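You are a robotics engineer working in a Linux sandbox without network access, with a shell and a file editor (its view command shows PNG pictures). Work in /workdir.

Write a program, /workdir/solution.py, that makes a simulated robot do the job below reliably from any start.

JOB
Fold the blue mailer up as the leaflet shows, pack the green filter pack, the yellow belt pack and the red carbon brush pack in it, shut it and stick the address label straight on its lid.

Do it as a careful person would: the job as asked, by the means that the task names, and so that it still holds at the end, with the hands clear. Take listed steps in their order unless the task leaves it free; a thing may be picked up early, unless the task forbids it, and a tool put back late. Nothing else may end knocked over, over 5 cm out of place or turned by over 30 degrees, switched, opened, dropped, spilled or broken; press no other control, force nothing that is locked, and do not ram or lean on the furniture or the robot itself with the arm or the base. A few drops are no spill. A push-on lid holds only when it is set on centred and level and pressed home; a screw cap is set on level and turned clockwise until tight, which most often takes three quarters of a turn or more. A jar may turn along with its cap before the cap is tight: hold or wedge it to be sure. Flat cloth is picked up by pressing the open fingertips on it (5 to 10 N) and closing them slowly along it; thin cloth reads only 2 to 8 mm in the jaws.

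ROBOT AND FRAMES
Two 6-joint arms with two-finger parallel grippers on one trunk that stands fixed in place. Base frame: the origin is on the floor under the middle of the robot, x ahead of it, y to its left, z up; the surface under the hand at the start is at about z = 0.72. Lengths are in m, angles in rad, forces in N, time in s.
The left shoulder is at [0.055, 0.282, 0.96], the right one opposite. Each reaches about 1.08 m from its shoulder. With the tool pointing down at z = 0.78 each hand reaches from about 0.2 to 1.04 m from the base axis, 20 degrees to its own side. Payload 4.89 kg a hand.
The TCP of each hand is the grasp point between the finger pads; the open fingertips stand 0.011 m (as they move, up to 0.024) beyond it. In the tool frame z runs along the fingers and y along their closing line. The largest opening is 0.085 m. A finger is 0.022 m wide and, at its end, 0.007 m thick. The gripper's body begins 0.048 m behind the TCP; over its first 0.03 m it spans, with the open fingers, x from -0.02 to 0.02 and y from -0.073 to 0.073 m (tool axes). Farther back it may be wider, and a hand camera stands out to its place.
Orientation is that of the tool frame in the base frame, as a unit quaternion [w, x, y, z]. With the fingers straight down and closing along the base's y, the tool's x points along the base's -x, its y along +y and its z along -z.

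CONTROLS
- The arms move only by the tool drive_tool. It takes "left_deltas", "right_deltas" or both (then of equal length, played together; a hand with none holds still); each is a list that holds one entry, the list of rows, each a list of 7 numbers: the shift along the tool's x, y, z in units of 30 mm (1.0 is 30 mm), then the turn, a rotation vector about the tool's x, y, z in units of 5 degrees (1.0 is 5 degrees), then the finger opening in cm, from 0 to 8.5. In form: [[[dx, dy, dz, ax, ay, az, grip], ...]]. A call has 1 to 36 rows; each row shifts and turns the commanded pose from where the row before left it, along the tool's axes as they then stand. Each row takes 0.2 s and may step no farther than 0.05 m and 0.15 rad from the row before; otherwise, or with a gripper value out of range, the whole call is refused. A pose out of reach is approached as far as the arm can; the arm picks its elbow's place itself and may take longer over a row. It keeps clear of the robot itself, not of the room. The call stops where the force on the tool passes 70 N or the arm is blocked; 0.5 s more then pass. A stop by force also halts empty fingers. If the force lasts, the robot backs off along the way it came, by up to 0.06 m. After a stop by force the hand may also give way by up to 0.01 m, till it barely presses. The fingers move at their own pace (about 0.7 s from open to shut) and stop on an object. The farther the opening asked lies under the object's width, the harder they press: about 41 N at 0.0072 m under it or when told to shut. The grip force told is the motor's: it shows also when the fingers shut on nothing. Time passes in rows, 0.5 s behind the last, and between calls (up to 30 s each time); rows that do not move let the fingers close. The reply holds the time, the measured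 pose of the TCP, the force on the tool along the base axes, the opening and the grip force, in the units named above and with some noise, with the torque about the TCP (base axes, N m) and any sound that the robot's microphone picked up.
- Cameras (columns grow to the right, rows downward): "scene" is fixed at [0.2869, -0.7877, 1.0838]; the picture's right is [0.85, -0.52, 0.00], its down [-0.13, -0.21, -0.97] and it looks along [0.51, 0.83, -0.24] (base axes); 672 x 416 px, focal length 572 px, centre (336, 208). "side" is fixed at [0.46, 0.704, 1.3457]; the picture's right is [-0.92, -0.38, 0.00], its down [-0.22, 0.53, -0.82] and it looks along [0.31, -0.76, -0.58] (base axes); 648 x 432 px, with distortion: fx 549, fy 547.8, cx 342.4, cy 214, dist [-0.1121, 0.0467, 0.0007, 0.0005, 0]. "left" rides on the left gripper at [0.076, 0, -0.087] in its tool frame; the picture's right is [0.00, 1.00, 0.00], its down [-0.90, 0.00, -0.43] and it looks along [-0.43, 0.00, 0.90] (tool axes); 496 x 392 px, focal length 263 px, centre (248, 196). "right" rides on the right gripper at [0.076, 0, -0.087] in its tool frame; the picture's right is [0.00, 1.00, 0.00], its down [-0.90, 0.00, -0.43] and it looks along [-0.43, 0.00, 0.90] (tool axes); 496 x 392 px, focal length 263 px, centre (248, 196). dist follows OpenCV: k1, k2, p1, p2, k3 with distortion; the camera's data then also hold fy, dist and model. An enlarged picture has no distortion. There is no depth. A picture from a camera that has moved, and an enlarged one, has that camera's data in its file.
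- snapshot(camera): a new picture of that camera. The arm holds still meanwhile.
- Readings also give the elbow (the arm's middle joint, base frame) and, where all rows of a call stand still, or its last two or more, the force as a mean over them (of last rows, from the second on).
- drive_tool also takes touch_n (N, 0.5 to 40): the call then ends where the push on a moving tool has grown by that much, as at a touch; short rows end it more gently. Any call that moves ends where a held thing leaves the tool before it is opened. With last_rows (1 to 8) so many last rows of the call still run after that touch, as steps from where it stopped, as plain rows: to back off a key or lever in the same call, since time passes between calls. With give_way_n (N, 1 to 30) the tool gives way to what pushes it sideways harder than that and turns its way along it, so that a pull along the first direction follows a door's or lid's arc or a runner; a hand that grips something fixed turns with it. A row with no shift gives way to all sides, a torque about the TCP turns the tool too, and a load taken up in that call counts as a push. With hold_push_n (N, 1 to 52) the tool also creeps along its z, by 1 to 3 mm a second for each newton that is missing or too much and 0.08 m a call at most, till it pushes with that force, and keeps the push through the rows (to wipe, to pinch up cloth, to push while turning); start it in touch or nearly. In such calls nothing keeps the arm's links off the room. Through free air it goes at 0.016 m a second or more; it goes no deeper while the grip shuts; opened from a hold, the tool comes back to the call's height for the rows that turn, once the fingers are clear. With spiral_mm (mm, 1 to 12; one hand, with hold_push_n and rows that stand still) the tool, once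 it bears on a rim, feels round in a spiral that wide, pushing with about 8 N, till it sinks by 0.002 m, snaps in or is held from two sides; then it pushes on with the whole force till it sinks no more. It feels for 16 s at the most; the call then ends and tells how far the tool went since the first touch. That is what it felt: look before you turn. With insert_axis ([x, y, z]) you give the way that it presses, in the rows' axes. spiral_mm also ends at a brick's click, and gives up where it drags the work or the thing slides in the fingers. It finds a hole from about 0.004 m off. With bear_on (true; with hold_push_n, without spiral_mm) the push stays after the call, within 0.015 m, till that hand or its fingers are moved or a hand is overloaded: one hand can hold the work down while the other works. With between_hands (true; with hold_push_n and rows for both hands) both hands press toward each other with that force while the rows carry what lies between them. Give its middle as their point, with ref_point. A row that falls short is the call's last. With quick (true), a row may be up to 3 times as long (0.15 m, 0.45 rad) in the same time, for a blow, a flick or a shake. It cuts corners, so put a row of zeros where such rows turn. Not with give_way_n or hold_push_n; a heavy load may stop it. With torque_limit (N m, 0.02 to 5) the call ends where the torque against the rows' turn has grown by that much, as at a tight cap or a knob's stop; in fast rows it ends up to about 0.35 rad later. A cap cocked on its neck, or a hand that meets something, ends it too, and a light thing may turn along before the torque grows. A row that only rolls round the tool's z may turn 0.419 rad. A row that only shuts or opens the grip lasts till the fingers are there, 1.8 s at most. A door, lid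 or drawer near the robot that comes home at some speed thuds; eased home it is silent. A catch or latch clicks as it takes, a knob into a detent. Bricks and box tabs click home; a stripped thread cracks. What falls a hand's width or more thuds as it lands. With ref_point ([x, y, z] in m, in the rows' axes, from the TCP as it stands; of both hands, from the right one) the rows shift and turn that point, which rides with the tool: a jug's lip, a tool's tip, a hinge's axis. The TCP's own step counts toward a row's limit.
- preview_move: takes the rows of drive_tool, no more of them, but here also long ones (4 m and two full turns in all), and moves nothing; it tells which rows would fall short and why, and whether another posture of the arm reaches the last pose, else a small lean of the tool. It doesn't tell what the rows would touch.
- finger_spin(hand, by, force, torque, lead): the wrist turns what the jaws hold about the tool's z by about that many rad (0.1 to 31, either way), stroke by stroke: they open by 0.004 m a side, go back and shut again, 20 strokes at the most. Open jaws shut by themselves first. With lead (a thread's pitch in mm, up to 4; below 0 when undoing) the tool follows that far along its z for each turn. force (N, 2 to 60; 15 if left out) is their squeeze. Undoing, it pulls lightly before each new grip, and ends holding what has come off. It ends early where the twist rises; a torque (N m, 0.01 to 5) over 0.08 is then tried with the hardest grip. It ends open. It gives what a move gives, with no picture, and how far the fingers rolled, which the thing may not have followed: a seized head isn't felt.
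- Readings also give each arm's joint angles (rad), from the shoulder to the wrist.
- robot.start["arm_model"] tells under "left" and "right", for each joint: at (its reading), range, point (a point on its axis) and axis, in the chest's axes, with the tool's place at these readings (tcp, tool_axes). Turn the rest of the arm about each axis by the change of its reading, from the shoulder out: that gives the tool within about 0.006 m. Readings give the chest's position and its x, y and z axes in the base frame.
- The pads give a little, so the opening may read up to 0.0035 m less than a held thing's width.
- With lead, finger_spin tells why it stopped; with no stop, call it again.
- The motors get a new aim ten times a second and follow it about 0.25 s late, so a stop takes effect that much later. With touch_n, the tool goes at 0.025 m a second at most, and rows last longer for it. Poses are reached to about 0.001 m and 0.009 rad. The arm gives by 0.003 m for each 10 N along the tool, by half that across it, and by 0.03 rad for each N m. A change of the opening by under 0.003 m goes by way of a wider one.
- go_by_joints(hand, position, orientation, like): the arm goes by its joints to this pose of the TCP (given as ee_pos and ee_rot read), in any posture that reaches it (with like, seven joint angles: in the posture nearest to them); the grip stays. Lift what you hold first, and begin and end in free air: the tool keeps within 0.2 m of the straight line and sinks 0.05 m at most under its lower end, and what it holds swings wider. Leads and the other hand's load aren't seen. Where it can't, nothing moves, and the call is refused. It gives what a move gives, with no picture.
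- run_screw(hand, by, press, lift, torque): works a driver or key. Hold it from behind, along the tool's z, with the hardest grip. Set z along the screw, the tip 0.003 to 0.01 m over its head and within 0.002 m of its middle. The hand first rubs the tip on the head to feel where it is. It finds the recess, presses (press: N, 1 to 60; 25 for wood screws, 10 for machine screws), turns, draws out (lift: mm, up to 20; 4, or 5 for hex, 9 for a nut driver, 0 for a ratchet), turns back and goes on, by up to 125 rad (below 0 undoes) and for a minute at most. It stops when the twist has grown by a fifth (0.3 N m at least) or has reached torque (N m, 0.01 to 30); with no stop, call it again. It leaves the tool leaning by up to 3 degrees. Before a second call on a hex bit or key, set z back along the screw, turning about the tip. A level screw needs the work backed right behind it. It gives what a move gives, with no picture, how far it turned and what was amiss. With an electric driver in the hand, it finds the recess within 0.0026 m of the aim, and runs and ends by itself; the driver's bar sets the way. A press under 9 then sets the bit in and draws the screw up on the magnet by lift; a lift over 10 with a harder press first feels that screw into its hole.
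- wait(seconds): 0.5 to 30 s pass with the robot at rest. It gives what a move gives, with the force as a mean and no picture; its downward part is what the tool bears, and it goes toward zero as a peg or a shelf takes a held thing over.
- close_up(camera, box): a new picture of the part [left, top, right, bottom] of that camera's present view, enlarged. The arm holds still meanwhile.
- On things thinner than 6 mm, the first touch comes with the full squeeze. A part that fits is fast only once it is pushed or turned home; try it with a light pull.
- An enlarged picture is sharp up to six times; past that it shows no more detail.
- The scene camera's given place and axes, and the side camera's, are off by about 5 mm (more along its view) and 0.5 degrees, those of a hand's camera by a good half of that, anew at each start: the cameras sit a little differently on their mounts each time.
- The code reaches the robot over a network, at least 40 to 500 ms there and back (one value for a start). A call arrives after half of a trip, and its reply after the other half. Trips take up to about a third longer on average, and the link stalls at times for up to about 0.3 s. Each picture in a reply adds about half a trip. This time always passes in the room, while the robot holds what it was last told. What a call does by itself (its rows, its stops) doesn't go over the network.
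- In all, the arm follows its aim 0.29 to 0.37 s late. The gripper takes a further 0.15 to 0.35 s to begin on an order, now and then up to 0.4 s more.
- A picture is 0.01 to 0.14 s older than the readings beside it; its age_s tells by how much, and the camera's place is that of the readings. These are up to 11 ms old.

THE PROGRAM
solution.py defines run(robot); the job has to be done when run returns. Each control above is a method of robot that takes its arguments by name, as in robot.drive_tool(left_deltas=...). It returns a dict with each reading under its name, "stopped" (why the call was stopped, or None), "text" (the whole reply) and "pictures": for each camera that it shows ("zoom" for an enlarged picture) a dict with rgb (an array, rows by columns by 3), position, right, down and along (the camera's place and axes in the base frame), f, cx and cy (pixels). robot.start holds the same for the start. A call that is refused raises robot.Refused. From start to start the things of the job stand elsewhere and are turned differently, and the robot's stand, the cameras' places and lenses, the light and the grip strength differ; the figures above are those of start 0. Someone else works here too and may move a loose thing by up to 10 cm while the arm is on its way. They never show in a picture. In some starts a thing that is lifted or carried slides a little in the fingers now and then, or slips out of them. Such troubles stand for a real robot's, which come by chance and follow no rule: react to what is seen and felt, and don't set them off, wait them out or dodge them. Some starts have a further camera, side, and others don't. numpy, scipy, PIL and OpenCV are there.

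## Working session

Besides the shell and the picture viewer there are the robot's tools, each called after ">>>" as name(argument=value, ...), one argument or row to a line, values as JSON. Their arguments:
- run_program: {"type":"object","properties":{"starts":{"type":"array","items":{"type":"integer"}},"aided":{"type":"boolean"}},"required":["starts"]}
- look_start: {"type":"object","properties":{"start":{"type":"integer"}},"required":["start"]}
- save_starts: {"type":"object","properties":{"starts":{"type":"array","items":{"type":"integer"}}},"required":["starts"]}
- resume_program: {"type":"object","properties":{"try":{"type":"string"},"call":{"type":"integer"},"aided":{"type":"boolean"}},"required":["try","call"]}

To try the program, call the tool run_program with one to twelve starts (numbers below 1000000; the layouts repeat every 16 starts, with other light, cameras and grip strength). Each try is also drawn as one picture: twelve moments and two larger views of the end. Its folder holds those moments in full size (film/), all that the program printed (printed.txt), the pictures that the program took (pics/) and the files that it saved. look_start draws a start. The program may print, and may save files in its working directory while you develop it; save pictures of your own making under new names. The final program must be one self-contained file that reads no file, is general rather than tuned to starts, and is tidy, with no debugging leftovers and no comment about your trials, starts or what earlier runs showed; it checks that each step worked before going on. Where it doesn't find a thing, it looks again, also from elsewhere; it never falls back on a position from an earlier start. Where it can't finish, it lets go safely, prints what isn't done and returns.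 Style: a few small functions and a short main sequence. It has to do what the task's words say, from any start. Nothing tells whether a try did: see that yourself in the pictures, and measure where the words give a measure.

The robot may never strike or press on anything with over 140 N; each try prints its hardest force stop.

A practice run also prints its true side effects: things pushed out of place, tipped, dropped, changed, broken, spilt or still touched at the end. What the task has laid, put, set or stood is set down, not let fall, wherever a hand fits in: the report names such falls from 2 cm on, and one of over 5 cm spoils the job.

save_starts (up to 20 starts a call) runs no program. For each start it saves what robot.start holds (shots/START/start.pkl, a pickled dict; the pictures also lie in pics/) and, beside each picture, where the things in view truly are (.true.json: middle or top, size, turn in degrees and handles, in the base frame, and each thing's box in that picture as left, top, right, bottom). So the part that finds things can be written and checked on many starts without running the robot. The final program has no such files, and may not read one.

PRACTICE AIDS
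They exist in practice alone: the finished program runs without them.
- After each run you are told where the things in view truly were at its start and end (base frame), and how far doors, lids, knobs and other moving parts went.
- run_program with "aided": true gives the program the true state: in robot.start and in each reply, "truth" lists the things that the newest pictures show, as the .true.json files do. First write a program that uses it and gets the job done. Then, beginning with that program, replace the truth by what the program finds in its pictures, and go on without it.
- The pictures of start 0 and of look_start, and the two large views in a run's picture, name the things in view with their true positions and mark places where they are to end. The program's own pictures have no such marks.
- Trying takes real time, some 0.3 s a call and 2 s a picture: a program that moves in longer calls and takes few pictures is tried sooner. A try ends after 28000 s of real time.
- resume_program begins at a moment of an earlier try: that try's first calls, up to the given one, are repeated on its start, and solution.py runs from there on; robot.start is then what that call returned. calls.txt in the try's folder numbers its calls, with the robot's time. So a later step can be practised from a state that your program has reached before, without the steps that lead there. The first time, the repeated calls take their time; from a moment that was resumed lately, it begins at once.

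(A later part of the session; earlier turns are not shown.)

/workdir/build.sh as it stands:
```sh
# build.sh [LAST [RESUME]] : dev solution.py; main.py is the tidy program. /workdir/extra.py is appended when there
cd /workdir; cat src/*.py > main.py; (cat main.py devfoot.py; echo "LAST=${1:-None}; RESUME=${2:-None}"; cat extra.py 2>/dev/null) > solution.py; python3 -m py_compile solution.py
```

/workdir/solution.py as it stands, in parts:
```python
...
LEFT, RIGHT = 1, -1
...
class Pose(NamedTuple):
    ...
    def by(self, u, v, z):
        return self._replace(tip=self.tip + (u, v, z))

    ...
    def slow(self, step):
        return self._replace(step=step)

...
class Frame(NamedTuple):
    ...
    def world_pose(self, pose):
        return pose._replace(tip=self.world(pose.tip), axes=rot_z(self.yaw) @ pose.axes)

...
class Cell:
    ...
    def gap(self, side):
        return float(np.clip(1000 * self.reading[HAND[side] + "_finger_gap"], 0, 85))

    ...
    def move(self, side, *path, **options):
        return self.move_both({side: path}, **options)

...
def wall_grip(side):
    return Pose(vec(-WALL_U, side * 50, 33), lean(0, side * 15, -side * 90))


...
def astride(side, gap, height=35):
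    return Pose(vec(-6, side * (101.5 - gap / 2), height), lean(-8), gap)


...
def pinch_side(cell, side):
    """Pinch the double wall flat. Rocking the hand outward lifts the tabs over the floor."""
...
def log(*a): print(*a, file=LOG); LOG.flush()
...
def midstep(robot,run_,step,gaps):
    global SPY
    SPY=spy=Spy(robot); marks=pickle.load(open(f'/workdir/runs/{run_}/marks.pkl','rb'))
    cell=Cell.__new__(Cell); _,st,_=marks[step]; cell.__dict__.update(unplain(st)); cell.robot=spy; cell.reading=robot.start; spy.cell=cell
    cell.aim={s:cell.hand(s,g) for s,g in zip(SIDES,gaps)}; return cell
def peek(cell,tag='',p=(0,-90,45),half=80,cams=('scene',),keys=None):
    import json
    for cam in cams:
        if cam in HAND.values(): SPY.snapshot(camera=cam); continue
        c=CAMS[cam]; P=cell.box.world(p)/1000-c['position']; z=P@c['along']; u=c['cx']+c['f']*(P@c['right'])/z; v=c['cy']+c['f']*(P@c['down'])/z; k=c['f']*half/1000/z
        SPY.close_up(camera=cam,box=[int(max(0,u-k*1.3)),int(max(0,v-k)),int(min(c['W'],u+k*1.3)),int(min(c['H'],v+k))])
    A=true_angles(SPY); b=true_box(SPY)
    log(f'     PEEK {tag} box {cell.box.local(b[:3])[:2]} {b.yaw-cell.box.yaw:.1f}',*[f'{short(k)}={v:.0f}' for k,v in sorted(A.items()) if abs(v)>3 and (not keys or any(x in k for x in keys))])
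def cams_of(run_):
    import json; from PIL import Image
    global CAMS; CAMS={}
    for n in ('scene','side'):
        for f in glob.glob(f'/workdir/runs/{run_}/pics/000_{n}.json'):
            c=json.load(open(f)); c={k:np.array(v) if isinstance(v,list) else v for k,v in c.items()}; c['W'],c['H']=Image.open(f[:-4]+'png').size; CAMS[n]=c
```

```bash
cd /workdir && for r in runs/069_* runs/073_* runs/074_*; do echo == $r; sed -n '/STEP 7 /,/STEP 9 /p' $r/log.txt | grep -E "STEP|pinch_side|attempt>lock_side|seat_side|measure " | sed -E 's/ t=[0-9]+//; s/lock_side>//; s/attempt>//; s/ +/ /g; s/z 7[12][0-9.]+ ERR[^F]*//' | cut -c1-150; done | head -230
```

```text
== runs/069_start18
STEP 7 lock the right wall (call 124)
#132 pinch_side:877 R[ -5.8 -94.5 36.5] F[0.8 1.8 0. ] g14.0 stopped in row 23 (right hand): the held thing left the tool; the commanded pose is now t
#133 pinch_side:877 R[ -6.1 -94.8 36.1] F[0.3 3.9 1.4] g14.0
#134 pinch_side:880 R[ -6.1 -96.6 36.4] F[1.1 1.6 1.8] g9.2
#135 pinch_side:882 R[ -6.1 -96.4 35.6] F[-5.7 -3.8 28.6] g9.7
#136 pinch_side:883 R[ -6.6 -87.8 80.9] F[ 0. 0. -0.4] g25.2
#137 seat_side:890 R[ -6.3 -93.1 80.5] F[-0.8 0.6 -0.4] g0.0
#138 seat_side:892 R[ -5.8 -95. 67.5] F[-4.8 -1.1 27.6] g0.0 heard: click, click
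#139 seat_side:893 R[ -16.6 -136.6 133.6] F[-0.3 0.5 0.3] g0.0
 measure 0.91 moved [ 0.1 -0.9] -0.1 F=90/90 B=84/83 RO=90/90 RT=90/84 RI=90/95 | 
STEP 8 lock the left wall (call 147)
#155 pinch_side:877 L[-8.4 91.3 38.3] F[-5.8 -4.8 4.4] g34.2 R[-48.8 -48.7 34.4] F[8. 4.4 0.6] g9.0
#156 pinch_side:880 L[-9. 96. 38.9] F[-7. 3.4 7. ] g34.4
#157 pinch_side:880 L[-8.8 95.7 39.3] F[-7.5 5.3 6.4] g34.4 R[-48.9 -50.8 33.5] F[ 6.9 -2.3 1.5] g8.1
#158 pinch_side:880 L[-9.1 95.7 39.3] F[-7.8 4.7 6.8] g34.1 R[-49.4 -50.6 33.5] F[ 6.2 -2.9 0.1] g8.1
#159 pinch_side:880 L[-8.3 96.6 39.2] F[-6.8 5.7 9. ] g34.1 R[-49.2 -50.6 33.5] F[ 7.1 -2. -1.2] g8.1
#160 pinch_side:880 L[-8.7 96.1 39.3] F[-8.7 5.3 6.2] g34.1 R[-49.2 -50.7 33.5] F[ 7.5 -2.3 0.5] g8.1
#161 pinch_side:880 L[-8.5 96. 39.5] F[-8.8 4.8 5.3] g34.1 R[-49.2 -50.6 33.7] F[ 7. -1.8 0.7] g8.1
 measure 0.88 moved [1.7 0.9] -0.2 F=90/90 B=91/91 LO=46/-99 LT=-21/49 LI=68/1 | 
#177 pinch_side:877 L[-6.3 96.4 35.9] F[0.3 0.7 0. ] g12.3 R[-52.9 -48.9 34.6] F[-0.7 -1.8 5.9] g2.7
#178 pinch_side:880 L[-6.2 95.6 36.2] F[-1. -4. 0.] g3.2
#179 pinch_side:882 L[-5.5 95.6 35.2] F[-2.7 -2.8 25.5] g3.2 R[-52.6 -47.4 34.7] F[3.9 7.3 2.1] g3.3
#180 pinch_side:883 L[-5.3 90.4 81.3] F[ 0. -0.8 -0.6] g24.8 R[-52.9 -49. 34.7] F[-1.1 0. 6.6] g2.7
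#181 seat_side:890 L[-5.1 95.3 81.3] F[-0.2 0.3 -0.4] g0.2 R[-53. -48.9 34.7] F[-0.6 -0.9 7.7] g2.7
#182 seat_side:892 L[-7.3 94. 56.4] F[ 1.2 -0.1 3.2] g0.2
#183 seat_side:893 L[-18.4 134.5 136. ] F[0.7 0. 0. ] g0.2 R[-53. -49. 34.7] F[-0.9 -1.7 5.7] g2.7
#185 seat_side:890 R[ -5.2 -93.3 80.2] F[ 0.3 -0.1 -0.3] g0.1
#186 seat_side:892 R[ -6.1 -93.3 67. ] F[-4.6 -1.5 24.6] g0.1
#187 seat_side:893 R[ -17.6 -134.1 133.9] F[-0.8 0.5 -0.2] g0.1
 measure 0.87 moved [-0.3 -2.5] -0.1 F=92/91 B=90/91 LO=38/-99 LT=-24/56 LI=76/1 | 
 measure 0.87 moved [ 0.3 -0.1] 0.0 F=91/91 B=91/91 LO=37/-99 LT=-19/56 LI=71/1 | 
#210 pinch_side:877 L[-6.6 95.3 35.5] F[0.4 0.3 0.4] g12.0
#211 pinch_side:880 L[-6.4 96.2 35.5] F[ 0.2 -2. -0.3] g3.2
#212 pinch_side:882 L[-6.1 96. 34.8] F[-5.8 0.5 26.1] g3.2
#213 pinch_side:883 L[-6.8 90.4 81.1] F[-0.1 0.5 -0.6] g24.5
#214 seat_side:890 L[-7.4 96.7 81. ] F[ 0.1 -0.2 -1.2] g0.0
#215 seat_side:892 L[-5.3 92.8 54.6] F[ 0.9 -0.1 3.3] g0.0
#216 seat_side:893 L[-14.8 130.7 133.6] F[ 0.1 -0.9 0.4] g0.0
#218 seat_side:890 R[ -6.5 -92.9 79. ] F[0.1 0.1 0.2] g0.1
#219 seat_side:892 R[ -5.3 -93.4 66.9] F[-1.9 -1.1 22.3] g0.1
#220 seat_side:893 R[ -16.8 -136. 135.6] F[-0.3 0.1 0.4] g0.1
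 measure 0.86 moved [-0.4 0.2] -0.0 F=90/91 B=90/91 LO=37/-99 LT=-23/59 LI=78/1 | 
 measure 0.87 moved [-0.2 0.1] 0.0 F=91/91 B=90/91 LO=36/-99 LT=-23/59 LI=78/1 | 
== runs/069_start21
STEP 7 lock the right wall (call 151)
#159 pinch_side:877 R[ -8. -93.1 39.1] F[-4. 2.8 4.6] g33.3
#160 pinch_side:880 R[ -8.7 -95.8 39.3] F[-5.7 -3.4 5. ] g33.3
#161 pinch_side:880 R[ -7.6 -96.5 39.2] F[-5.8 -3.5 5.9] g33.3
#162 pinch_side:880 L[-49.4 50.9 32.5] F[ 6.6 1.5 -0.5] g8.8 R[ -7.4 -95.7 39.5] F[-6.7 -4.1 5.6] g33.3
#163 pinch_side:880 R[ -8.2 -96. 39.1] F[-6.6 -3.6 7. ] g33.3
#164 pinch_side:880 R[ -7.2 -96.1 39.7] F[-6.9 -4. 4.6] g33.3
#165 pinch_side:880 R[ -8.1 -96. 39.6] F[-5.4 -4.5 4.2] g33.3
 measure 0.89 moved [17.2 39.5] 18.1 F=89/89 B=84/83 RO=45/40 RT=-24/62 RI=84/2 | 
#190 pinch_side:877 R[ -5.4 -95.4 35.9] F[0. 0.3 0.3] g12.5
#191 pinch_side:880 R[ -5.7 -95.7 36. ] F[0.6 2.9 0.4] g3.3
#192 pinch_side:882 L[-54.9 48.6 33.3] F[ 2.6 -5.3 2.1] g3.7 R[ -3.8 -95.6 33.4] F[-1.5 2. 18.9] g3.3
#193 pinch_side:883 R[ -5.7 -88.6 81.7] F[ 0.3 -0.1 -0.7] g24.7
#194 seat_side:890 R[ -5.9 -94.1 81.2] F[0.5 0. 0.3] g0.0
#195 seat_side:892 R[ -5.8 -94.9 55.1] F[0. 0. 0.4] g0.0
#196 seat_side:893 R[ -16.6 -135.1 134. ] F[ 0.2 -0.1 -0.5] g0.0
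 measure 0.88 moved [-0.4 0.7] 0.1 F=90/89 B=81/80 RO=36/30 RT=-22/58 RI=77/2 | 
 measure 0.88 moved [-0.3 -0. ] -0.0 F=90/89 B=81/80 RO=36/30 RT=-22/58 RI=78/2 | 
#221 pinch_side:877 R[ -4.8 -94.9 35.3] F[-0.6 -1.1 -0.4] g12.4
#222 pinch_side:880 R[ -5.7 -95.6 35.2] F[1.3 2.2 0. ] g3.2
#223 pinch_side:882 R[ -3.7 -95.1 32.5] F[-3.8 2.4 19.7] g3.2
#224 pinch_side:883 R[ -6.5 -89.3 79.1] F[-0.3 0.6 0.2] g25.0
#225 seat_side:890 R[ -5.6 -94.7 79.7] F[ 0.1 -0.1 0.2] g0.2
#226 seat_side:892 R[ -6.4 -93.2 55.8] F[1.3 0.3 2.5] g0.2
#227 seat_side:893 R[ -15.8 -133.1 134.5] F[-0.4 -1. -0.9] g0.2
 measure 0.85 moved [0.7 1.3] 0.3 F=89/89 B=82/81 RO=35/30 RT=-9/55 RI=62/2 | 
 measure 0.86 moved [-0.1 -0. ] -0.0 F=90/89 B=82/81 RO=36/30 RT=-19/55 RI=71/2 | 
== runs/069_start22
STEP 7 lock the right wall (call 123)
#131 pinch_side:877 L[-54.5 48.4 33.9] F[ 1.2 -8.1 3.3] g3.1 R[ -6.4 -94.4 35.5] F[-1.1 9.1 -0.2] g14.8
#132 pinch_side:880 L[-54.5 48.7 33.7] F[ 0.9 -6.1 3.1] g3.1 R[ -6.5 -96. 36.1] F[-0.8 6. 1.4] g9.5
#133 pinch_side:882 L[-54.6 48.8 33.7] F[ 1. -6.3 2.5] g3.1 R[ -6. -96. 32.] F[-2.3 0.7 19.3] g9.5
#134 pinch_side:883 R[ -9.1 -90.3 79.9] F[-0.3 1.4 0. ] g24.8
#135 seat_side:890 R[ -8.7 -95.7 79.7] F[ 0.4 -0.5 -0.1] g0.0
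#136 seat_side:892 R[ -4.5 -93.5 67.3] F[-5.7 -0.2 27.2] g0.0 heard: click, click
#137 seat_side:893 R[ -12.9 -133.8 135.7] F[ 0.1 -0.4 0.6] g0.0
 measure 0.88 moved [-0.4 1.6] -0.5 F=90/90 B=83/82 RO=90/90 RT=90/83 RI=90/96 | 
STEP 8 lock the left wall (call 145)
#153 pinch_side:877 L[-5. 85.1 36.9] F[-0.2 0.1 1.8] g25.4 stopped in row 15 (left hand): the held thing left the tool; the commanded pose is now the 
#154 pinch_side:877 L[-5.6 91.9 35.7] F[-0.3 -6.8 2.6] g18.5 R[-53.8 -47.5 32.5] F[-0.3 6.7 -1.7] g3.1
#155 pinch_side:880 L[-5.7 93.4 37.3] F[ 2. -4.6 3.6] g13.9
#156 pinch_side:880 L[-5.5 94.4 37.1] F[ 2.2 -3. 3.6] g9.5
#157 pinch_side:882 L[-4.9 94.1 32. ] F[-2.4 -0.3 21. ] g9.5 heard: click, click
#158 pinch_side:883 L[-5.9 88.5 79.8] F[-0.3 -0.2 -0.1] g24.5
#159 seat_side:890 L[-5.7 93.8 79.7] F[ 0.2 -0.6 -0.3] g0.0
#160 seat_side:892 L[-6.4 93.8 67.1] F[-4.2 -0.6 25.4] g0.0
#161 seat_side:893 L[-16.9 135.6 133.7] F[-0.2 -0.3 -0.5] g0.0
#163 seat_side:890 R[ -5.7 -92.9 79.9] F[-1. 0. 0.7] g0.0
#164 seat_side:892 R[ -6.7 -94.2 66.6] F[-5.4 0.2 25.8] g0.0
#165 seat_side:893 R[ -14.9 -135.2 134.9] F[ 0.1 0.5 -0.2] g0.0
 measure 0.92 moved [ 0.2 -1.3] -0.1 F=90/90 B=90/89 LO=89/90 LT=90/88 LI=90/91 | 
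STEP 9 put the packs in (call 172)
== runs/069_start23
STEP 7 lock the right wall (call 123)
#131 pinch_side:877 L[-54.6 48.3 32.8] F[ 0.6 -7.1 -1. ] g3.1 R[ -6.8 -92.8 35.4] F[0.5 7.3 0.8] g17.9
#132 pinch_side:880 R[ -6.2 -95.1 35.8] F[-0.4 4.7 2. ] g9.4
#133 pinch_side:882 R[ -6. -95. 33.7] F[-4.4 -1.5 24.8] g9.6 heard: click, click
#134 pinch_side:883 R[ -6.5 -88.1 79.7] F[ 0.3 -0.3 0.4] g25.5
#135 seat_side:890 R[ -6.4 -93.3 80.5] F[-0.9 -0. 0.6] g0.1
#136 seat_side:892 R[ -6.3 -94.1 67.2] F[-4.2 -4.1 27.3] g0.1
#137 seat_side:893 R[ -16.1 -134.1 134.1] F[-0.4 -0. 0.1] g0.1
 measure 0.89 moved [-0.7 0.8] -0.4 F=90/89 B=85/84 RO=90/90 RT=90/88 RI=90/92 | 
STEP 8 lock the left wall (call 145)
#153 pinch_side:877 L[-8.1 92.2 35. ] F[ 0.8 -9.7 1.4] g19.7 R[-53.5 -46.9 33.1] F[-0.4 10.5 2.3] g3.3
#154 pinch_side:880 L[-7.3 93.9 37.2] F[-0.5 -8.5 3.6] g14.8 R[-53.3 -47.2 33.2] F[ 1.2 8.5 -0.1] g3.3
#155 pinch_side:880 L[-7.1 94.2 37.7] F[ 0.3 -5. 5.3] g12.3 R[-53.3 -48. 33.2] F[0.5 6.6 2.1] g3.3
#156 pinch_side:880 L[-6.8 95. 37.6] F[-0.3 -3.8 5.2] g9.0
#157 pinch_side:882 L[-6.5 94.9 33.7] F[-4.2 -5.1 24.6] g9.5 R[-53.4 -48.4 33.2] F[ 2.2 5.9 -0.1] g2.7 heard: click, click
#158 pinch_side:883 L[-7.8 90.2 80.3] F[ 0.5 -0.8 0.3] g24.8
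#159 seat_side:890 L[-7.4 95.5 81.1] F[ 0.8 -0.1 -0.3] g0.2
#160 seat_side:892 L[-5.2 93.6 67. ] F[-4.9 -0.6 29.9] g0.2
#161 seat_side:893 L[-15.7 133. 135.5] F[0.4 0.4 0.2] g0.2
#163 seat_side:890 R[ -6.3 -94. 80.2] F[-0.5 0.2 0.2] g0.1
#164 seat_side:892 R[ -6.4 -93. 66.4] F[-6. -1.9 25.8] g0.1
#165 seat_side:893 R[ -16.8 -133.4 134.1] F[ 0.3 -0.5 0.2] g0.1
 measure 0.88 moved [ 0.3 -2.4] -0.1 F=90/90 B=91/90 LO=88/90 LT=90/90 LI=90/-99 | 
STEP 9 put the packs in (call 172)
== runs/073_start24
== runs/073_start25
STEP 7 lock the right wall (call 124)
#133 pinch_side:880 L[-53.5 47.9 33.3] F[ 0.6 -7.5 -1.3] g3.1 R[ -6.7 -93.6 36. ] F[-0. 6.6 0.1] g17.0
#134 pinch_side:883 R[ -6.4 -95.4 36.5] F[-0.3 5.4 0.5] g9.7
#135 pinch_side:887 R[ -6.2 -95.2 35.4] F[-7.5 3.1 29.6] g9.7
#136 pinch_side:888 R[ -6.6 -88.8 80.8] F[ 0.5 -1.6 -0.6] g25.2
#137 seat_side:895 R[ -6.2 -94.5 80. ] F[-0.1 0.2 -0.6] g0.0
#138 seat_side:897 R[ -5.9 -94.8 67.1] F[-4.9 0.7 25.2] g0.0
#139 seat_side:898 R[ -16.7 -135.2 134.4] F[-0.5 0.4 0.5] g0.0
 measure 0.85 moved [0.9 0.7] 0.1 F=89/88 B=84/83 RO=50/50 RT=68/50 RI=68/63 | 
 measure 0.80 moved [ 0.2 -0.4] 0.0 F=89/88 B=84/83 RO=50/50 RT=85/50 RI=67/63 | 
#160 pinch_side:880 R[ -5.3 -96.5 40.9] F[ 0.3 -2.3 10. ] g35.1
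#161 pinch_side:883 R[ -5.3 -97.3 40.7] F[ 0.6 -1.1 6.9] g35.1
#162 pinch_side:883 R[ -5.4 -97.1 40.6] F[-0.1 -1.6 7.2] g35.1
#163 pinch_side:883 R[ -5.4 -97.2 40.5] F[ 0.4 -1.1 5.3] g35.1
#164 pinch_side:883 R[ -5.6 -97.1 40.4] F[ 0.1 -1.7 6.5] g35.1
#165 pinch_side:883 R[ -5.6 -97.3 40.3] F[ 1.6 -1.3 6.5] g35.1
#166 pinch_side:883 R[ -5.6 -96.6 40.2] F[ 0.8 -1.9 6.2] g35.1
 measure 0.79 moved [0.9 1.6] 0.4 F=88/88 B=86/85 RO=50/51 RT=89/35 RI=90/63 | 
#179 pinch_side:880 L[-52.9 47.4 30.2] F[ 1.6 -9.8 0.6] g3.2 R[ -6.4 -88.7 42.9] F[-3.1 14.7 15. ] g28.6
#180 pinch_side:883 R[ -7.1 -95.2 34.3] F[0. 3.5 0.2] g9.0
#181 pinch_side:887 R[ -6.9 -95. 33.9] F[-6.6 -1.1 26.9] g9.0
#182 pinch_side:888 R[ -6.9 -87.8 80.1] F[-0.9 -0.2 0.3] g25.2
#183 seat_side:895 R[ -6.8 -93.9 79.8] F[0.7 0.6 1.1] g0.0
#184 seat_side:897 R[ -6.3 -94.5 66.4] F[-3.7 -0.7 24.5] g0.0
#185 seat_side:898 R[ -16.7 -135.9 133.1] F[-0.6 0.3 -0.3] g0.0
 measure 0.78 moved [ 1.4 -0. ] 0.0 F=89/88 B=86/85 RO=40/41 RT=89/26 RI=90/82 | RWg=4
 measure 0.78 moved [ 0. -0.1] 0.0 F=89/88 B=86/85 RO=40/41 RT=83/26 RI=23/82 | RWg=4
== runs/073_start26
STEP 7 lock the right wall (call 124)
#133 pinch_side:880 R[ -5.7 -94. 34.8] F[-1.2 6.2 2.8] g16.9
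#134 pinch_side:883 R[ -5.4 -95.5 35.8] F[-0.7 1.4 3.8] g9.1
#135 pinch_side:887 R[ -5.3 -95.5 35.7] F[-5.6 0.5 29.2] g9.1
#136 pinch_side:888 R[ -5.7 -89.8 78.8] F[-0.1 0.2 -0.5] g25.0
#137 seat_side:895 R[ -5.8 -94.7 79.4] F[-0.1 0.2 0.9] g0.0
#138 seat_side:897 R[ -5.9 -93. 66.8] F[-7.2 0.5 24.2] g0.0 heard: click, click
#139 seat_side:898 R[ -13.4 -134.1 136.1] F[-0.1 -0. 0.7] g0.0
 measure 0.86 moved [-0.7 -0.5] -0.2 F=91/90 B=85/84 RO=87/90 RT=52/89 RI=91/90 | 
STEP 8 lock the left wall (call 147)
#156 pinch_side:880 L[-5.5 92.9 36.5] F[ 0.1 -3.5 0.9] g17.4 R[-53.7 -50.5 34.1] F[-0.4 2.6 5.9] g2.8
#157 pinch_side:883 L[-6. 95.6 37.3] F[ 1.1 -0.5 2. ] g9.2
#158 pinch_side:887 L[-5.9 95.6 37.2] F[-7.1 2. 30.2] g9.2
#159 pinch_side:888 L[-6.8 88.6 82.1] F[ 0.1 0. -0.7] g25.3
#160 seat_side:895 L[-6.9 94.3 81.5] F[0.2 0.9 0.6] g0.3 R[-53.3 -52. 34. ] F[-0.2 -1.1 7.2] g2.8
#161 seat_side:897 L[-6. 92.9 66.4] F[-8.5 -1.2 25.1] g0.3 heard: click, click
#162 seat_side:898 L[-13.4 132.6 134.3] F[-0.5 -0. 0.1] g0.3
#164 seat_side:895 R[ -5. -95.9 80.9] F[0.2 0. 0.1] g0.0
#165 seat_side:897 R[ -6.4 -93.1 66.7] F[-5.6 -0.3 26.7] g0.0
#166 seat_side:898 R[ -17.5 -134.6 133.7] F[ 0.2 -0.6 0.8] g0.0
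 measure 0.89 moved [ 0.2 -1.2] 0.2 F=90/90 B=91/90 LO=89/90 LT=90/93 LI=90/-99 | 
STEP 9 put the packs in (call 173)
== runs/073_start28
STEP 7 lock the right wall (call 124)
#133 pinch_side:880 R[ -4.9 -81.3 35.2] F[ 1. -2.2 0.6] g35.2 stopped in row 11 (right hand): the held thing left the tool; the commanded pose is now 
#134 pinch_side:880 R[ -6.6 -93.2 35.5] F[0.8 2.4 3. ] g16.7
#135 pinch_side:883 R[ -6. -95.7 36.6] F[-0.7 1.7 5.5] g9.2
#136 pinch_side:887 R[ -5.9 -95.8 36.4] F[-3.9 3.3 34.5] g9.2
#137 pinch_side:888 R[ -7.1 -88. 79.9] F[-0.1 -0.7 0.5] g25.1
#138 seat_side:895 R[ -7. -93.7 79.2] F[-0.8 0.4 0. ] g0.0
#139 seat_side:897 R[ -5.6 -94.1 66.9] F[-2.3 4.6 28.2] g0.0 heard: click, click
#140 seat_side:898 R[ -15.1 -135.4 136.2] F[ 0.2 -0.3 -0.2] g0.0
 measure 0.89 moved [-0.4 0.4] 0.3 F=90/90 B=86/86 RO=88/90 RT=42/90 RI=91/90 | 
STEP 8 lock the left wall (call 148)
== runs/074_start25
STEP 7 lock the right wall (call 124)
#134 lock_side:933 R[ -5.2 -92.7 36.1] F[0.5 6.1 0.6] g17.4
#137 pinch_side:906 R[ -5.3 -96.3 36.9] F[-0.4 0.5 -0.3] g9.1
#138 lock_side:938 R[ -5.3 -96. 36.5] F[-6.2 -3.5 24.4] g9.1
#139 lock_side:939 R[ -6.1 -89.2 79.8] F[-0.1 0.3 -1. ] g24.7
#140 seat_side:915 R[ -5.9 -95.5 79.8] F[-0.3 0.5 -0.5] g12.4
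#141 seat_side:917 R[ -4.5 -92.8 55.5] F[ 0.4 -0.2 0.4] g11.7
#142 seat_side:918 L[ 51.4 59.9 210.8] F[-0.2 1.8 6.2] g0.1 R[ -16.5 -136.7 135. ] F[-0.9 -1.3 -6.5] g18.4
 measure 0.87 moved [-16.6 -68.3] 3.9 F=88/88 B=91/91 RO=90/90 RT=90/73 RI=90/106 | 
STEP 8 lock the left wall (call 157)
#165 lock_side:933 L[-4.2 93.8 37.2] F[-0.8 -6.1 -0.1] g17.6 R[-53.2 -49.5 33.6] F[1.3 4.5 4.7] g2.7
#166 pinch_side:906 L[-4.2 96.4 38.2] F[-0.6 1.4 5.1] g9.0 R[-53.5 -50.1 33.6] F[0.9 3.5 4.8] g2.7
#167 lock_side:938 L[-4.2 96.2 37.8] F[-7.4 2.3 27.6] g9.9
#168 lock_side:939 L[-6. 90.4 81.6] F[-0.2 0.1 0.6] g25.5
#169 seat_side:915 L[-5. 95.8 81. ] F[-0.3 -0.3 0.1] g0.0
#170 seat_side:917 L[-6.5 92.5 66.7] F[-2.7 1.1 20.4] g0.0 heard: click, click
#171 seat_side:918 L[-18.3 132.5 138.3] F[-0.1 0.1 0. ] g0.0
 measure 0.92 moved [-0. 0.2] 0.3 F=90/90 B=91/91 RT=90/74 RI=90/106 LO=88/90 LT=90/90 LI=90/-99 | 
STEP 9 put the packs in (call 179)
== runs/074_start27
STEP 7 lock the right wall (call 128)
#138 lock_side:933 L[-53.2 46.9 33. ] F[ 0. -7.3 -2.2] g3.2 R[ -6.7 -93.6 34.5] F[-0.4 8.2 0.8] g18.3
#141 pinch_side:906 R[ -6.4 -96.2 34.7] F[-0.5 -0.1 -0.9] g9.2
#142 lock_side:938 R[ -6.1 -96.2 34.4] F[-6.2 2.6 29.7] g9.2
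#143 lock_side:939 R[ -6.6 -88.8 78.5] F[-0.3 -0.5 -1.2] g25.0
#144 seat_side:915 R[ -6.9 -94.7 79.1] F[ 0.3 0.5 -1. ] g12.8
#145 seat_side:917 R[ -5.9 -93.6 55.5] F[-0.4 0. 0.2] g11.9
#146 seat_side:918 L[ 50.5 59.7 212.5] F[0.9 2.8 8.6] g0.1 R[ -17. -136.7 136. ] F[ 0.5 -2.6 -8.1] g19.9
 measure 0.83 moved [-36.1 -68.8] -1.8 F=89/89 B=87/87 RO=51/51 RT=42/50 RI=65/64 | 
 measure 0.79 moved [0.1 0. ] 0.0 F=89/89 B=87/87 RO=50/51 RT=82/50 RI=24/64 | 
#173 lock_side:933 R[ -6.7 -94.5 34.7] F[-1. 3.6 -0.7] g13.1
#176 pinch_side:906 R[ -6.6 -96.2 35.6] F[-0.4 -0.1 0. ] g9.0
#177 lock_side:938 R[ -6. -96.4 34.6] F[-2.4 1.3 26.1] g9.0
#178 lock_side:939 R[ -7.8 -89. 81. ] F[-0.3 -0.2 -0.3] g25.4
#179 seat_side:915 R[ -7.7 -94.9 80.2] F[0.1 0.7 0.4] g12.4
#180 seat_side:917 R[ -5.1 -93.3 55.1] F[-0.2 0.5 0.3] g11.4
#181 seat_side:918 L[ 51. 59.4 211.8] F[-0.2 2.7 7.3] g0.0 R[ -16.6 -136.9 135. ] F[ 1.2 -1.6 -7. ] g18.0
 measure 0.79 moved [-44.5 -78.1] -2.0 F=90/88 B=83/84 RO=52/52 RT=54/50 RI=57/66 | 
 measure 0.77 moved [-0.1 -0.3] 0.0 F=89/88 B=84/84 RO=52/52 RT=50/50 RI=75/66 | 
#210 lock_side:933 R[ -6.6 -93.6 34.8] F[-1.3 4.8 -1. ] g12.7
#213 pinch_side:906 R[ -6. -95.8 36. ] F[ 0.1 0.2 -0.4] g9.2
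#214 lock_side:938 R[ -6.3 -96.1 31.2] F[-7.4 0.9 19. ] g9.2
#215 lock_side:939 R[ -7. -89.2 80.4] F[ 0.2 -0.4 0.1] g25.6
```

```bash
cd /workdir
cat exp.py; sed -n '/STEP 12 /,$p' runs/074_start25/log.txt | cut -c1-250 | head -50; sed -n '/STEP 10 /,$p' runs/074_start27/log.txt | cut -c1-330 | head -30
```

```text
def run(robot):
    cell=midstep(robot,'069_start18',8,(0,0)); cams_of('069_start18'); side=LEFT
    cell.aim={side:cell.box.world_pose(under_side(side,12)),-side:cell.box.world_pose(wall_grip(-side))}
    cams=['side']
    def pk(t): peek(cell,t,p=(0,130,70),half=110,cams=cams,keys=('left','back','front','lid'))
    cell.move(side, *[under_side(side, angle) for angle in span(12, 100, 5)]); pk(100)
    cell.move(side, *[over_side(side, angle) for angle in span(110, 180, 5)], rest=2); pk(180)
    E=JOB[8][2]
    let_go(cell); measure(cell,E)
    cell.angles['back']=90
    attempt(cell,JOB[8][1],E)
STEP 12 fold the tuck (call 306)
#307 t=730 fold_tuck>brace:1098 L[ -3.  104.7  62.4] F[-1.8  0.3 17.3] g64.2
#308 t=737 attempt>fold_tuck:1143 L[ -2.9 104.7  62.5] F[-1.8  1.7 16.8] g64.2 R[ 73.4 -50.7 197.6] F[ 0.6  0.6 -0.7] g2.8
#309 t=745 attempt>fold_tuck:1146 L[ -2.  104.4  61.6] F[-0.3 -0.2 16.3] g63.6 R[119.5 -49.9 129.4] F[2.8 2.6 5.9] g3.6
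#310 t=746 attempt>fold_tuck:1146 L[ -2.  104.4  61.6] F[-0.2  0.3 15.5] g63.6 R[119.5 -49.9 129.3] F[2.4 1.9 5.2] g3.6
#311 t=753 attempt>fold_tuck:1148 L[ -2.  104.1  61.6] F[-0.3  0.6 16.4] g64.0 R[ -27.6 -109.3  250.4] F[-0.8 -0.3  0.5] g30.0
#312 t=754 fold_tuck>release_brace:1102 L[ -2.2 115.6  80.9] F[ 0.7 -0.3  0.2] g62.4 stopped in row 2 (left hand): the held thing left the tool; the commanded pose is now the measured one
#313 t=756 fold_tuck>release_brace:1102 L[ -5.1 133.1 132.1] F[ 0.4 -1.  -0.1] g62.4
#314 t=760 measure>look_round:538 L[-39.8 183.4 255.6] F[ 0.5 -0.1 -0.5] g85.0 R[ -38.9 -184.5  257.1] F[0.9 0.2 0. ] g85.0
#317 t=764 measure>look_round:538 L[ 19.1 170.6 248.8] F[-0.   0.6  0.5] g85.0 R[  19.1 -169.6  250.4] F[-0.6  0.5 -0.3] g85.0
#320 t=768 measure>measure:606 L[-40.5 184.4 255.3] F[ 0.2 -0.4 -0.4] g85.0 R[ -38.2 -185.8  255. ] F[-0.4 -1.1 -0.7] g85.0
   measure 0.86 moved [ 2.7 -1.7] 0.7 z 720.1 ERR [0.2 0.5] -0.1 F=90/90 B=90/-99 RT=89/76 RI=90/104 T=76/75 L=-10/-12 | 
   real 1162
STEP 13 tuck the lid in (call 320)
#321 t=775 tuck_lid_in>brace:1098 L[ -3.9 103.9  62.6] F[-0.9  0.8 17.8] g64.0
#322 t=782 attempt>tuck_lid_in:1177 L[ -4.7 104.   61.4] F[-4.9  1.  17.1] g64.0 R[-11.1  13.3 137.5] F[ 7.2 -6.5 12.1] g61.4 heard: click, click
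#323 t=784 attempt>tuck_lid_in:1178 R[-12.4  12.5 133.1] F[-0.4 -1.2  0.8] g54.1 stopped in row 5 (left hand): the held thing left the tool; the commanded pose is now the measured one
#324 t=788 attempt>tuck_lid_in:1178 L[ -5.3 104.5  63.4] F[-2.6  0.8  6.5] g63.3 R[-18.2  14.6 106.5] F[17.3 -1.5 38. ] g45.9
#325 t=792 attempt>tuck_lid_in:1179 R[-33.3  15.6  89.3] F[ 5.1 -3.5 31. ] g52.1
#326 t=795 attempt>tuck_lid_in:1180 R[-39.3 -46.4 154.2] F[ 0.  -0.7 -0.3] g58.8 stopped in row 8 (right hand): the held thing left the tool; the commanded pose is now the measured one
#327 t=796 attempt>tuck_lid_in:1180 R[-40.4 -63.4 173. ] F[-0.3  0.8 -0.1] g58.8
#328 t=797 tuck_lid_in>release_brace:1102 L[ -3.3 135.6 139.3] F[ 0.3  0.2 -1. ] g62.7
#329 t=801 measure>look_round:538 L[-37.1 186.2 262.2] F[0.5 0.  0.2] g85.0 R[ -39.5 -183.6  253.1] F[0.1 1.  0.7] g85.0
#332 t=805 measure>look_round:538 L[ 20.5 170.2 250.6] F[0.5 0.4 0.3] g85.0 R[  20.8 -170.1  251.7] F[-0.2  0.9  0. ] g85.0
#335 t=810 measure>measure:606 L[-40.2 184.8 255. ] F[-0.4  0.5 -0.3] g85.0 R[ -41.1 -184.6  253. ] F[0.1 0.  0.2] g85.0
#336 t=813 measure>look_round:538 L[-40.9 182.6 255.1] F[-0.5  0.7  0.7] g85.0 R[ -42.  -185.1  252.6] F[ 0.2  0.1 -0.4] g85.0
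#339 t=817 measure>look_round:538 L[ 19.8 171.9 250.6] F[-0.6 -0.3  0. ] g85.0 R[  20.6 -169.9  250.9] F[-0.2 -0.2  0.1] g85.0
#342 t=822 measure>measure:606 L[-39.3 185.3 253.8] F[-0.2  1.3 -0.6] g85.0 R[ -40.  -185.5  254.4] F[0.2 0.4 0.5] g85.0
   NOTE matches [np.float64(0.58), np.float64(0.85)]
   measure 0.85 moved [-42.8 -57.3] -2.2 z 720.1 ERR [1.3 0.6] -0.4 F=91/90 B=90/91 T=81/81 L=0/-2 | 
   NOTE Trouble: the lid crease stands at 0 degrees
#343 t=826 attempt>let_go:1319 L[-36.9 190.8 367.9] F[ 0.8 -0.7 -0.3] g85.0
#344 t=829 attempt>let_go:1319 R[ -33.3 -189.5  367.8] F[-0.7 -0.4  0.3] g85.0
#345 t=831 measure>look_round:538 L[-38.9 183.5 256.2] F[-0.7  0.3 -0.3] g85.0 R[ -39.3 -183.3  255.6] F[-0.6 -0.5 -0.3] g85.0
#348 t=836 measure>look_round:538 L[ 18.7 169.4 249.4] F[ 0.4  0.5 -0.5] g85.0 R[  20.4 -171.   248.7] F[ 0.5 -0.4 -0.3] g85.0
#351 t=840 measure>measure:606 L[-39.1 185.4 255.9] F[-0.1 -0.6  0.5] g85.0 R[ -39.8 -183.8  254.8] F[-0.9  0.1  0.6] g85.0
   measure 0.84 moved [ 0.4 -0.2] -0.1 z 720.2 ERR [0.9 0.8] -0.3 F=91/90 B=90/-99 T=81/81 L=-0/-2 | 
#352 t=847 tuck_lid_in>brace:1098 L[ -2.5 105.5  62. ] F[-1.8  0.  18. ] g64.0
#353 t=854 attempt>tuck_lid_in:1177 R[-14.2  13.7 137.7] F[ 1.1 -0.5  2.1] g60.8 stopped in row 28 (left hand): the held thing left the tool; the commanded pose is now the measured one
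#354 t=855 attempt>tuck_lid_in:1177 R[-14.6  13.9 133.6] F[ 2.  -2.8  5.7] g59.8
#355 t=860 attempt>tuck_lid_in:1178 R[-25.5  14.6  90.7] F[-2.4 -4.4 14.8] g40.0
#356 t=864 attempt>tuck_lid_in:1179 R[-34.7  15.5  88.5] F[ 2.3 -2.1 34.4] g52.5
#357 t=866 attempt>tuck_lid_in:1180 R[-39.6  -7.  112.4] F[ 1.3  0.2 -2.1] g48.5 stopped in row 8 (right hand): the held thing left the tool; the commanded pose is now the measured one
#358 t=868 attempt>tuck_lid_in:1180 R[-41.8 -62.3 171.8] F[ 0.1 -0.3 -1.6] g48.5
#359 t=869 tuck_lid_in>release_brace:1102 L[ -3.2 134.8 138.9] F[ 0.6  0.5 -0.3] g61.7
#360 t=873 measure>look_round:538 L[-36.9 188.5 263.1] F[ 0.1  0.  -1.1] g85.0 R[ -41.  -184.7  253.9] F[-0.6  0.8 -0.1] g85.0 heard: thud, thud, thud
#363 t=877 measure>look_round:538 L[ 20.7 169.7 250.2] F[ 1.  -0.1  0.1] g85.0 R[  18.1 -169.7  250.6] F[ 1.1  0.2 -0.1] g85.0
#366 t=881 measure>measure:606 L[-41.5 185.6 255.2] F[-0.9 -0.4 -0.3] g85.0 R[ -38.9 -184.9  254.1] F[ 0.4  0.  -0.3] g85.0
#367 t=884 measure>look_round:538 L[-41.1 185.3 254. ] F[-0.8 -0.3  0.1] g85.0 R[ -38.5 -181.9  253.6] F[ 0.3 -0.1 -0.1] g85.0
#370 t=889 measure>look_round:538 L[ 20.4 170.7 250.6] F[ 0.8  0.4 -0.6] g85.0 R[  19.9 -173.1  250.9] F[-0.5  0.3  0.2] g85.0
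STEP 10 fold the left wing (call 323)
#324 t=723 fold_wing>grip_wall:731 R[-52.2 -50.9  32.5] F[-0.6  0.5  0.5] g2.8
#325 t=731 attempt>fold_wing:1117 L[ 37.4  55.9 117.4] F[-0.6  0.4 -0.8] g0.0
#326 t=732 attempt>fold_wing:1117 L[ 37.4  55.9 117.4] F[-0.8  1.1 -0.8] g0.0
#327 t=735 attempt>fold_wing:1118 L[-11.4 162.2 158.1] F[-0.5  0.5 -0.1] g0.0
#328 t=737 fold_wing>release_wall:737 R[-53.2 -67.5 102.6] F[-0.7 -0.6 -0.4] g35.0
#329 t=740 measure>look_round:538 L[-39.5 185.5 255.7] F[0.8 0.9 0. ] g85.0 R[ -40.3 -184.9  255.3] F[ 0.  -0.7  0.2] g85.0
#332 t=744 measure>look_round:538 L[ 19.5 169.8 249.9] F[-0.6 -0.1 -0.5] g85.0 R[  20.7 -169.9  250.1] F[-0.3 -0.6  0. ] g85.0
#335 t=748 measure>measure:606 L[-39.9 184.6 254.9] F[-0.5 -0.8 -0.4] g85.0 R[ -40.5 -185.7  254.6] F[-0.1  0.3  0.5] g85.0
   measure 0.87 moved [ 1.5 -0.6] -0.3 z 719.9 ERR [0.1 2.2] 0.3 F=91/90 B=90/-99 RT=90/82 LWg=88/90 | 
   real 1211
STEP 11 fold the right wing (call 335)
#336 t=754 fold_wing>brace:1098 L[ -3.7 103.1  63.3] F[-0.5  1.6 18.4] g63.7
#337 t=757 attempt>fold_wing:1117 L[ -3.6 103.   63.3] F[ 0.3  0.1 18.6] g63.7 R[  28.1 -201.3  152. ] F[ 1.1  0.4 -0.1] g0.0 right hand out of reach, approached as far as the arm can: row 5 (row 5: joint 3 at its end (1 is at the shoul
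#338 t=758 attempt>fold_wing:1117 L[ -3.6 103.1  63.3] F[ 0.1  0.1 18.6] g63.7 R[  31.3 -198.4  150.4] F[0.4 0.3 0.5] g0.0 right hand out of reach, approached as far as the arm can: row 1 (row 1: joint 3 at its end (1 is at the shoul
#339 t=758 attempt>fold_wing:1117 L[ -3.6 103.   63.3] F[-0.2  1.2 18.8] g63.7 R[  40.5 -190.6  146.3] F[-0.1  0.3 -0.3] g0.0 right hand out of reach, approached as far as the arm can: row 1 (row 1: joint 3 at its end (1 is at the shoul
#340 t=760 attempt>fold_wing:1117 L[ -3.6 103.   63.3] F[ 0.2  0.7 18.2] g63.7 R[  47.1 -183.8  143.4] F[-0.3  0.2 -0.1] g0.0 right hand out of reach, approached as far as the arm can: row 1 (row 1: joint 3 at its end (1 is at the shoul
#341 t=760 attempt>fold_wing:1117 L[ -3.6 103.1  63.3] F[ 0.4  1.  18. ] g63.7 R[  50.3 -181.   142.8] F[0.2 0.6 0. ] g0.0 right hand out of reach, approached as far as the arm can: row 1 (row 1: joint 3 at its end (1 is at the shoul
#342 t=761 attempt>fold_wing:1117 L[ -3.6 103.   63.3] F[ 0.3  0.6 18.7] g63.7 R[  53.4 -179.1  140.7] F[0.2 0.2 0.2] g0.0 right hand out of reach, approached as far as the arm can: row 1 (row 1: joint 3 at its end (1 is at the shoul
#343 t=762 attempt>fold_wing:1117 L[ -3.6 103.   63.3] F[ 0.   0.2 18.4] g63.7 R[  56.4 -176.2  139.9] F[-0.2  0.  -0.7] g0.0 right hand out of reach, approached as far as the arm can: row 1 (row 1: joint 3 at its end (1 is at the shoul
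#344 t=764 attempt>fold_wing:1117 L[ -3.6 103.   63.2] F[ 0.2  0.6 19. ] g63.7 R[  73.2 -155.6  131.6] F[ 0.3  0.3 -0.3] g0.0 right hand out of reach, approached as far as the arm can: row 2 (row 2: joint 3 at its end (1 is at the shoul
#345 t=768 attempt>fold_wing:1117 R[ 26.8 -96.3 115.9] F[-1.  -0.3 -0.5] g0.0 stopped in row 17 (left hand): the held thing left the tool; the commanded pose is now the measured one
#346 t=771 attempt>fold_wing:1117 R[ 38.1 -54.9 117.7] F[-0.2  1.1  0.6] g0.0 heard: thud, thud
#347 t=774 attempt>fold_wing:1118 R[ -12.6 -163.5  157.5] F[ 0.8 -0.2  0.9] g0.0
#348 t=775 fold_wing>release_brace:1102 L[ -5.3 133.8 137.2] F[ 0.6 -0.4  0.1] g61.9
#349 t=778 measure>look_round:538 L[-38.7 186.8 260.2] F[-0.1  0.3  0.5] g85.0 R[ -39.7 -185.   256.3] F[-0.1  0.8  0.5] g85.0
#352 t=782 measure>look_round:538 L[ 20.5 169.4 249.8] F[-0.5 -0.4  0.4] g85.0 R[  19.7 -170.3  248.8] F[-0.3 -0.8 -0.5] g85.0
#355 t=786 measure>measure:606 L[-40.6 184.7 255.7] F[-0.7  0.4  0.5] g85.0 R[ -39.8 -185.   255. ] F[ 0.   0.  -0.1] g85.0
#356 t=788 measure>look_round:538 L[-40.3 184.1 255.6] F[-0.2 -0.1  0.5] g85.0 R[ -39.6 -184.9  255.6] F[-0.4  0.6 -0.4] g85.0
#359 t=792 measure>look_round:538 L[ 20.3 171.  249.6] F[1.1 0.7 0.3] g85.0 R[  20.2 -169.3  249.4] F[ 0.5 -0.5 -0.4] g85.0
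```

```bash
cd /workdir && grep -E "^STEP|   measure " runs/074_start25/log.txt | sed -n '/STEP 9/,/STEP 13/p' | cut -c1-200; for s in 40 44; do grep -E "^STEP|   measure |tuck_lid_in:|click" runs/074_start$s/log.txt | sed -n '/STEP 7/,/STEP 15/p' | cut -c1-200; done; ls runs/074_start25/pics | tail -60 | grep png | tr '\n' ' '
```

```text
STEP 9 put the packs in (call 179)
   measure 0.92 moved [ 0.4 -0.1] -0.0 z 720.0 ERR [-0.5  0.3] -0.1 F=90/90 B=91/-99 RT=90/74 RI=90/106 | 
STEP 10 fold the left wing (call 281)
   measure 0.88 moved [ 0.3 -0.3] -0.2 z 720.0 ERR [0.2 0.7] 0.1 F=90/90 B=83/84 RT=90/74 RI=90/105 LWg=79/82 | 
STEP 11 fold the right wing (call 293)
   measure 0.89 moved [ 0.4 -0.1] 0.2 z 720.1 ERR [-0.2  0.8] -0.1 F=90/90 B=83/84 RBE=81/90 RT=89/75 RI=90/104 RWg=82/82 | 
STEP 12 fold the tuck (call 306)
   measure 0.86 moved [ 2.7 -1.7] 0.7 z 720.1 ERR [0.2 0.5] -0.1 F=90/90 B=90/-99 RT=89/76 RI=90/104 T=76/75 L=-10/-12 | 
STEP 13 tuck the lid in (call 320)
STEP 7 lock the right wall (call 110)
#127 t=326 lock_side>seat_side:917 R[ -5.4 -93.4  67.4] F[-4.3  0.9 21.5] g0.0 heard: click, click
   measure 0.80 moved [-5.5  1.3] 2.5 z 719.9 ERR [-1.  -0.7] -0.1 F=88/88 RFE=81/90 B=92/91 RO=89/90 RT=90/86 RI=90/94 | 
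STEP 8 lock the left wall (call 136)
#149 t=383 lock_side>seat_side:917 L[-6.1 93.7 67.1] F[-6.8  0.2 25.3] g0.0 heard: click, click
   measure 0.88 moved [-0.6 -1.5] -0.3 z 719.9 ERR [-0.3 -0.2] 0.2 F=89/89 B=92/91 LO=88/90 LT=90/88 LI=90/-99 | 
STEP 9 put the packs in (call 158)
   measure 0.89 moved [0.4 0.1] 0.1 z 719.9 ERR [ 0.3 -0.3] 0.2 F=90/89 B=92/-99 | 
STEP 10 fold the left wing (call 228)
   measure 0.91 moved [-0.2 -0.8] -0.6 z 719.9 ERR [-0.5  0.4] 0.3 F=90/90 B=90/91 LWg=90/92 | 
STEP 11 fold the right wing (call 240)
   measure 0.90 moved [1.4 0.3] 0.6 z 720.0 ERR [0.1 0.2] 0.2 F=90/90 B=90/-99 RWg=91/92 | 
STEP 12 fold the tuck (call 253)
   measure 0.89 moved [ 2.1 -0.1] 0.5 z 720.0 ERR [0.  0.4] 0.4 F=90/90 B=85/86 T=76/75 L=-1/-1 | 
STEP 13 tuck the lid in (call 267)
#269 t=659 attempt>tuck_lid_in:1177 L[ -3.3 104.1  62.6] F[-1.7 -0.3 23.1] g64.1 R[-17.6  15.5 130.6] F[1.1 0.  3.7] g59.6
#270 t=665 attempt>tuck_lid_in:1178 L[ -3.4 104.3  62.5] F[-1.5 -0.5 21.9] g64.1 R[-26.8  15.   86.6] F[ 1.2 -0.8  1.3] g39.5
#271 t=668 attempt>tuck_lid_in:1179 L[ -3.3 104.3  62.4] F[-1.9  0.8 21.8] g64.1 R[-41.2  14.6  72.3] F[0.7 0.2 2.1] g48.4
#272 t=672 attempt>tuck_lid_in:1180 L[ -3.2 104.5  62.4] F[-2.9 -0.8 20.4] g64.1 R[-39.6 -64.3 171.3] F[-0.1  0.1  0.3] g48.2
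   measure 0.85 moved [0.7 0.8] -0.3 z 720.0 ERR [-0.7 -0.3] -0.0 F=89/90 B=92/91 T=92/-99 L=75/76 | 
STEP 14 press the lid shut (call 281)
   measure 0.91 moved [-0.8 -0.6] 0.1 z 720.0 ERR [0.1 0.3] -0.1 F=88/89 B=90/91 T=90/-99 L=83/91 | 
STEP 15 peel the label (call 293)
STEP 7 lock the right wall (call 127)
#141 t=364 attempt>lock_side:938 R[ -5.3 -96.   34.1] F[-5.8  4.4 29.3] g9.9 heard: click, click
   measure 0.77 moved [-4.6  0.3] 2.6 z 719.9 ERR [-0.4 -0.5] 0.4 F=87/86 B=92/91 RO=89/90 RT=90/91 RI=90/88 | 
STEP 8 lock the left wall (call 153)
#166 t=431 lock_side>seat_side:917 L[-6.1 92.9 66.9] F[-1.3  1.7 24.9] g0.1 heard: click, click
   measure 0.88 moved [ 1.3 -1.1] -0.5 z 719.9 ERR [-0.9  0. ] 0.2 F=90/90 B=92/91 LO=86/90 LT=53/89 LI=91/90 | 
STEP 9 put the packs in (call 175)
   measure 0.89 moved [  1.2 -17.9] -0.6 z 719.9 ERR [-0.9  0.3] 0.6 F=90/90 B=91/91 | 
   measure 0.89 moved [-0.5 -1.2] 0.3 z 719.9 ERR [-1.   0.7] 0.3 F=91/90 B=91/-99 | 
STEP 10 fold the left wing (call 316)
   measure 0.91 moved [2.8 0. ] -0.4 z 720.0 ERR [-0.2  0.4] 0.6 F=90/90 B=90/-99 LWg=89/92 | 
STEP 11 fold the right wing (call 328)
   measure 0.89 moved [0.6 0.1] 0.5 z 720.0 ERR [-0.9  0.3] 0.2 F=90/90 B=90/91 RWg=92/94 | 
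STEP 12 fold the tuck (call 341)
   measure 0.87 moved [ 1.  -0.7] 0.4 z 720.0 ERR [-1.1  0.3] 0.0 F=90/90 B=84/84 T=79/76 L=-0/-0 | 
STEP 13 tuck the lid in (call 355)
#357 t=908 attempt>tuck_lid_in:1177 L[ -3.7 101.7  63.2] F[-0.9  0.8 20.4] g63.8 R[-16.3  14.1 132.4] F[ 1.5 -0.4  2.6] g59.8
#358 t=912 attempt>tuck_lid_in:1178 L[ -3.6 101.8  63.1] F[-0.4  1.2 20.2] g63.8 R[-24.5  15.3  87.9] F[1.  2.  1.7] g39.4
#359 t=916 attempt>tuck_lid_in:1179 L[ -3.6 101.7  63. ] F[-0.9  1.3 20.6] g63.8 R[-39.3  15.   73.6] F[ 0.8 -0.6  2.1] g48.0
#360 t=919 attempt>tuck_lid_in:1180 L[ -3.6 101.6  63. ] F[ 0.2  1.4 20.6] g63.8 R[-38.6 -65.6 173. ] F[ 0.1  0.3 -0.4] g47.7
   measure 0.83 moved [0.  0.1] -0.1 z 720.0 ERR [-1.1  0.2] 0.1 F=90/90 B=92/91 T=92/-99 L=72/72 | 
STEP 14 press the lid shut (call 369)
   measure 0.81 moved [ 0.2 -0.3] -0.0 z 720.1 ERR [-1.3  0.4] 0.1 F=89/89 B=92/91 T=88/-99 L=87/90 | 
STEP 15 peel the label (call 381)
365_left.png 366_right.png 378_left.png 379_right.png 381_left.png 382_right.png 386_left.png 387_right.png 389_left.png 390_right.png 395_left.png 396_right.png 398_left.png 399_right.png 411_left.png 412_right.png 414_left.png 415_right.png 418_left.png 419_right.png 421_left.png 422_right.png 427_left.png 428_right.png 470_left.png 471_right.png 515_left.png 516_right.png 529_left.png 530_right.png 
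```

```bash
cd /workdir && cat > exp.py <<'E'
def run(robot):
    cell=midstep(robot,'074_start25',7,(0,12)); cams_of('074_start25'); side=RIGHT
    cell.aim={side:cell.box.world_pose(astride(side,12)),-side:cell.box.world_pose(wall_grip(-side))}
    def pk(t): peek(cell,t,p=(0,-90,60),half=80,cams=['scene'],keys=('right','back','front','lid'))
    pk('start')
    pinch_side(cell,side); pk('pinched')
    g=cell.gap(side)
    light=astride(side,g-1.0)._replace(tip=astride(side,11).tip)
    cell.move(side,light,rest=5); pk('light'); log('grip',cell.reading['right_gripper_force'])
    cell.move(side,light.by(0,0,-5).slow(2),rest=2); pk('-5')
    cell.move(side,light.by(0,0,-10).slow(2),rest=2); pk('-10')
    cell.move(side,light.by(0,0,-14).slow(2),rest=2); pk('-14')
E
./build.sh; cat exp.py >> solution.py; grep -n "^ *13[3-6]" runs/074_start25/calls.txt | cut -c1-150
```

```text
133:133 333.6 s drive_tool
134:134 339.1 s drive_tool
135:135 341.2 s drive_tool
136:136 348.0 s drive_tool
```

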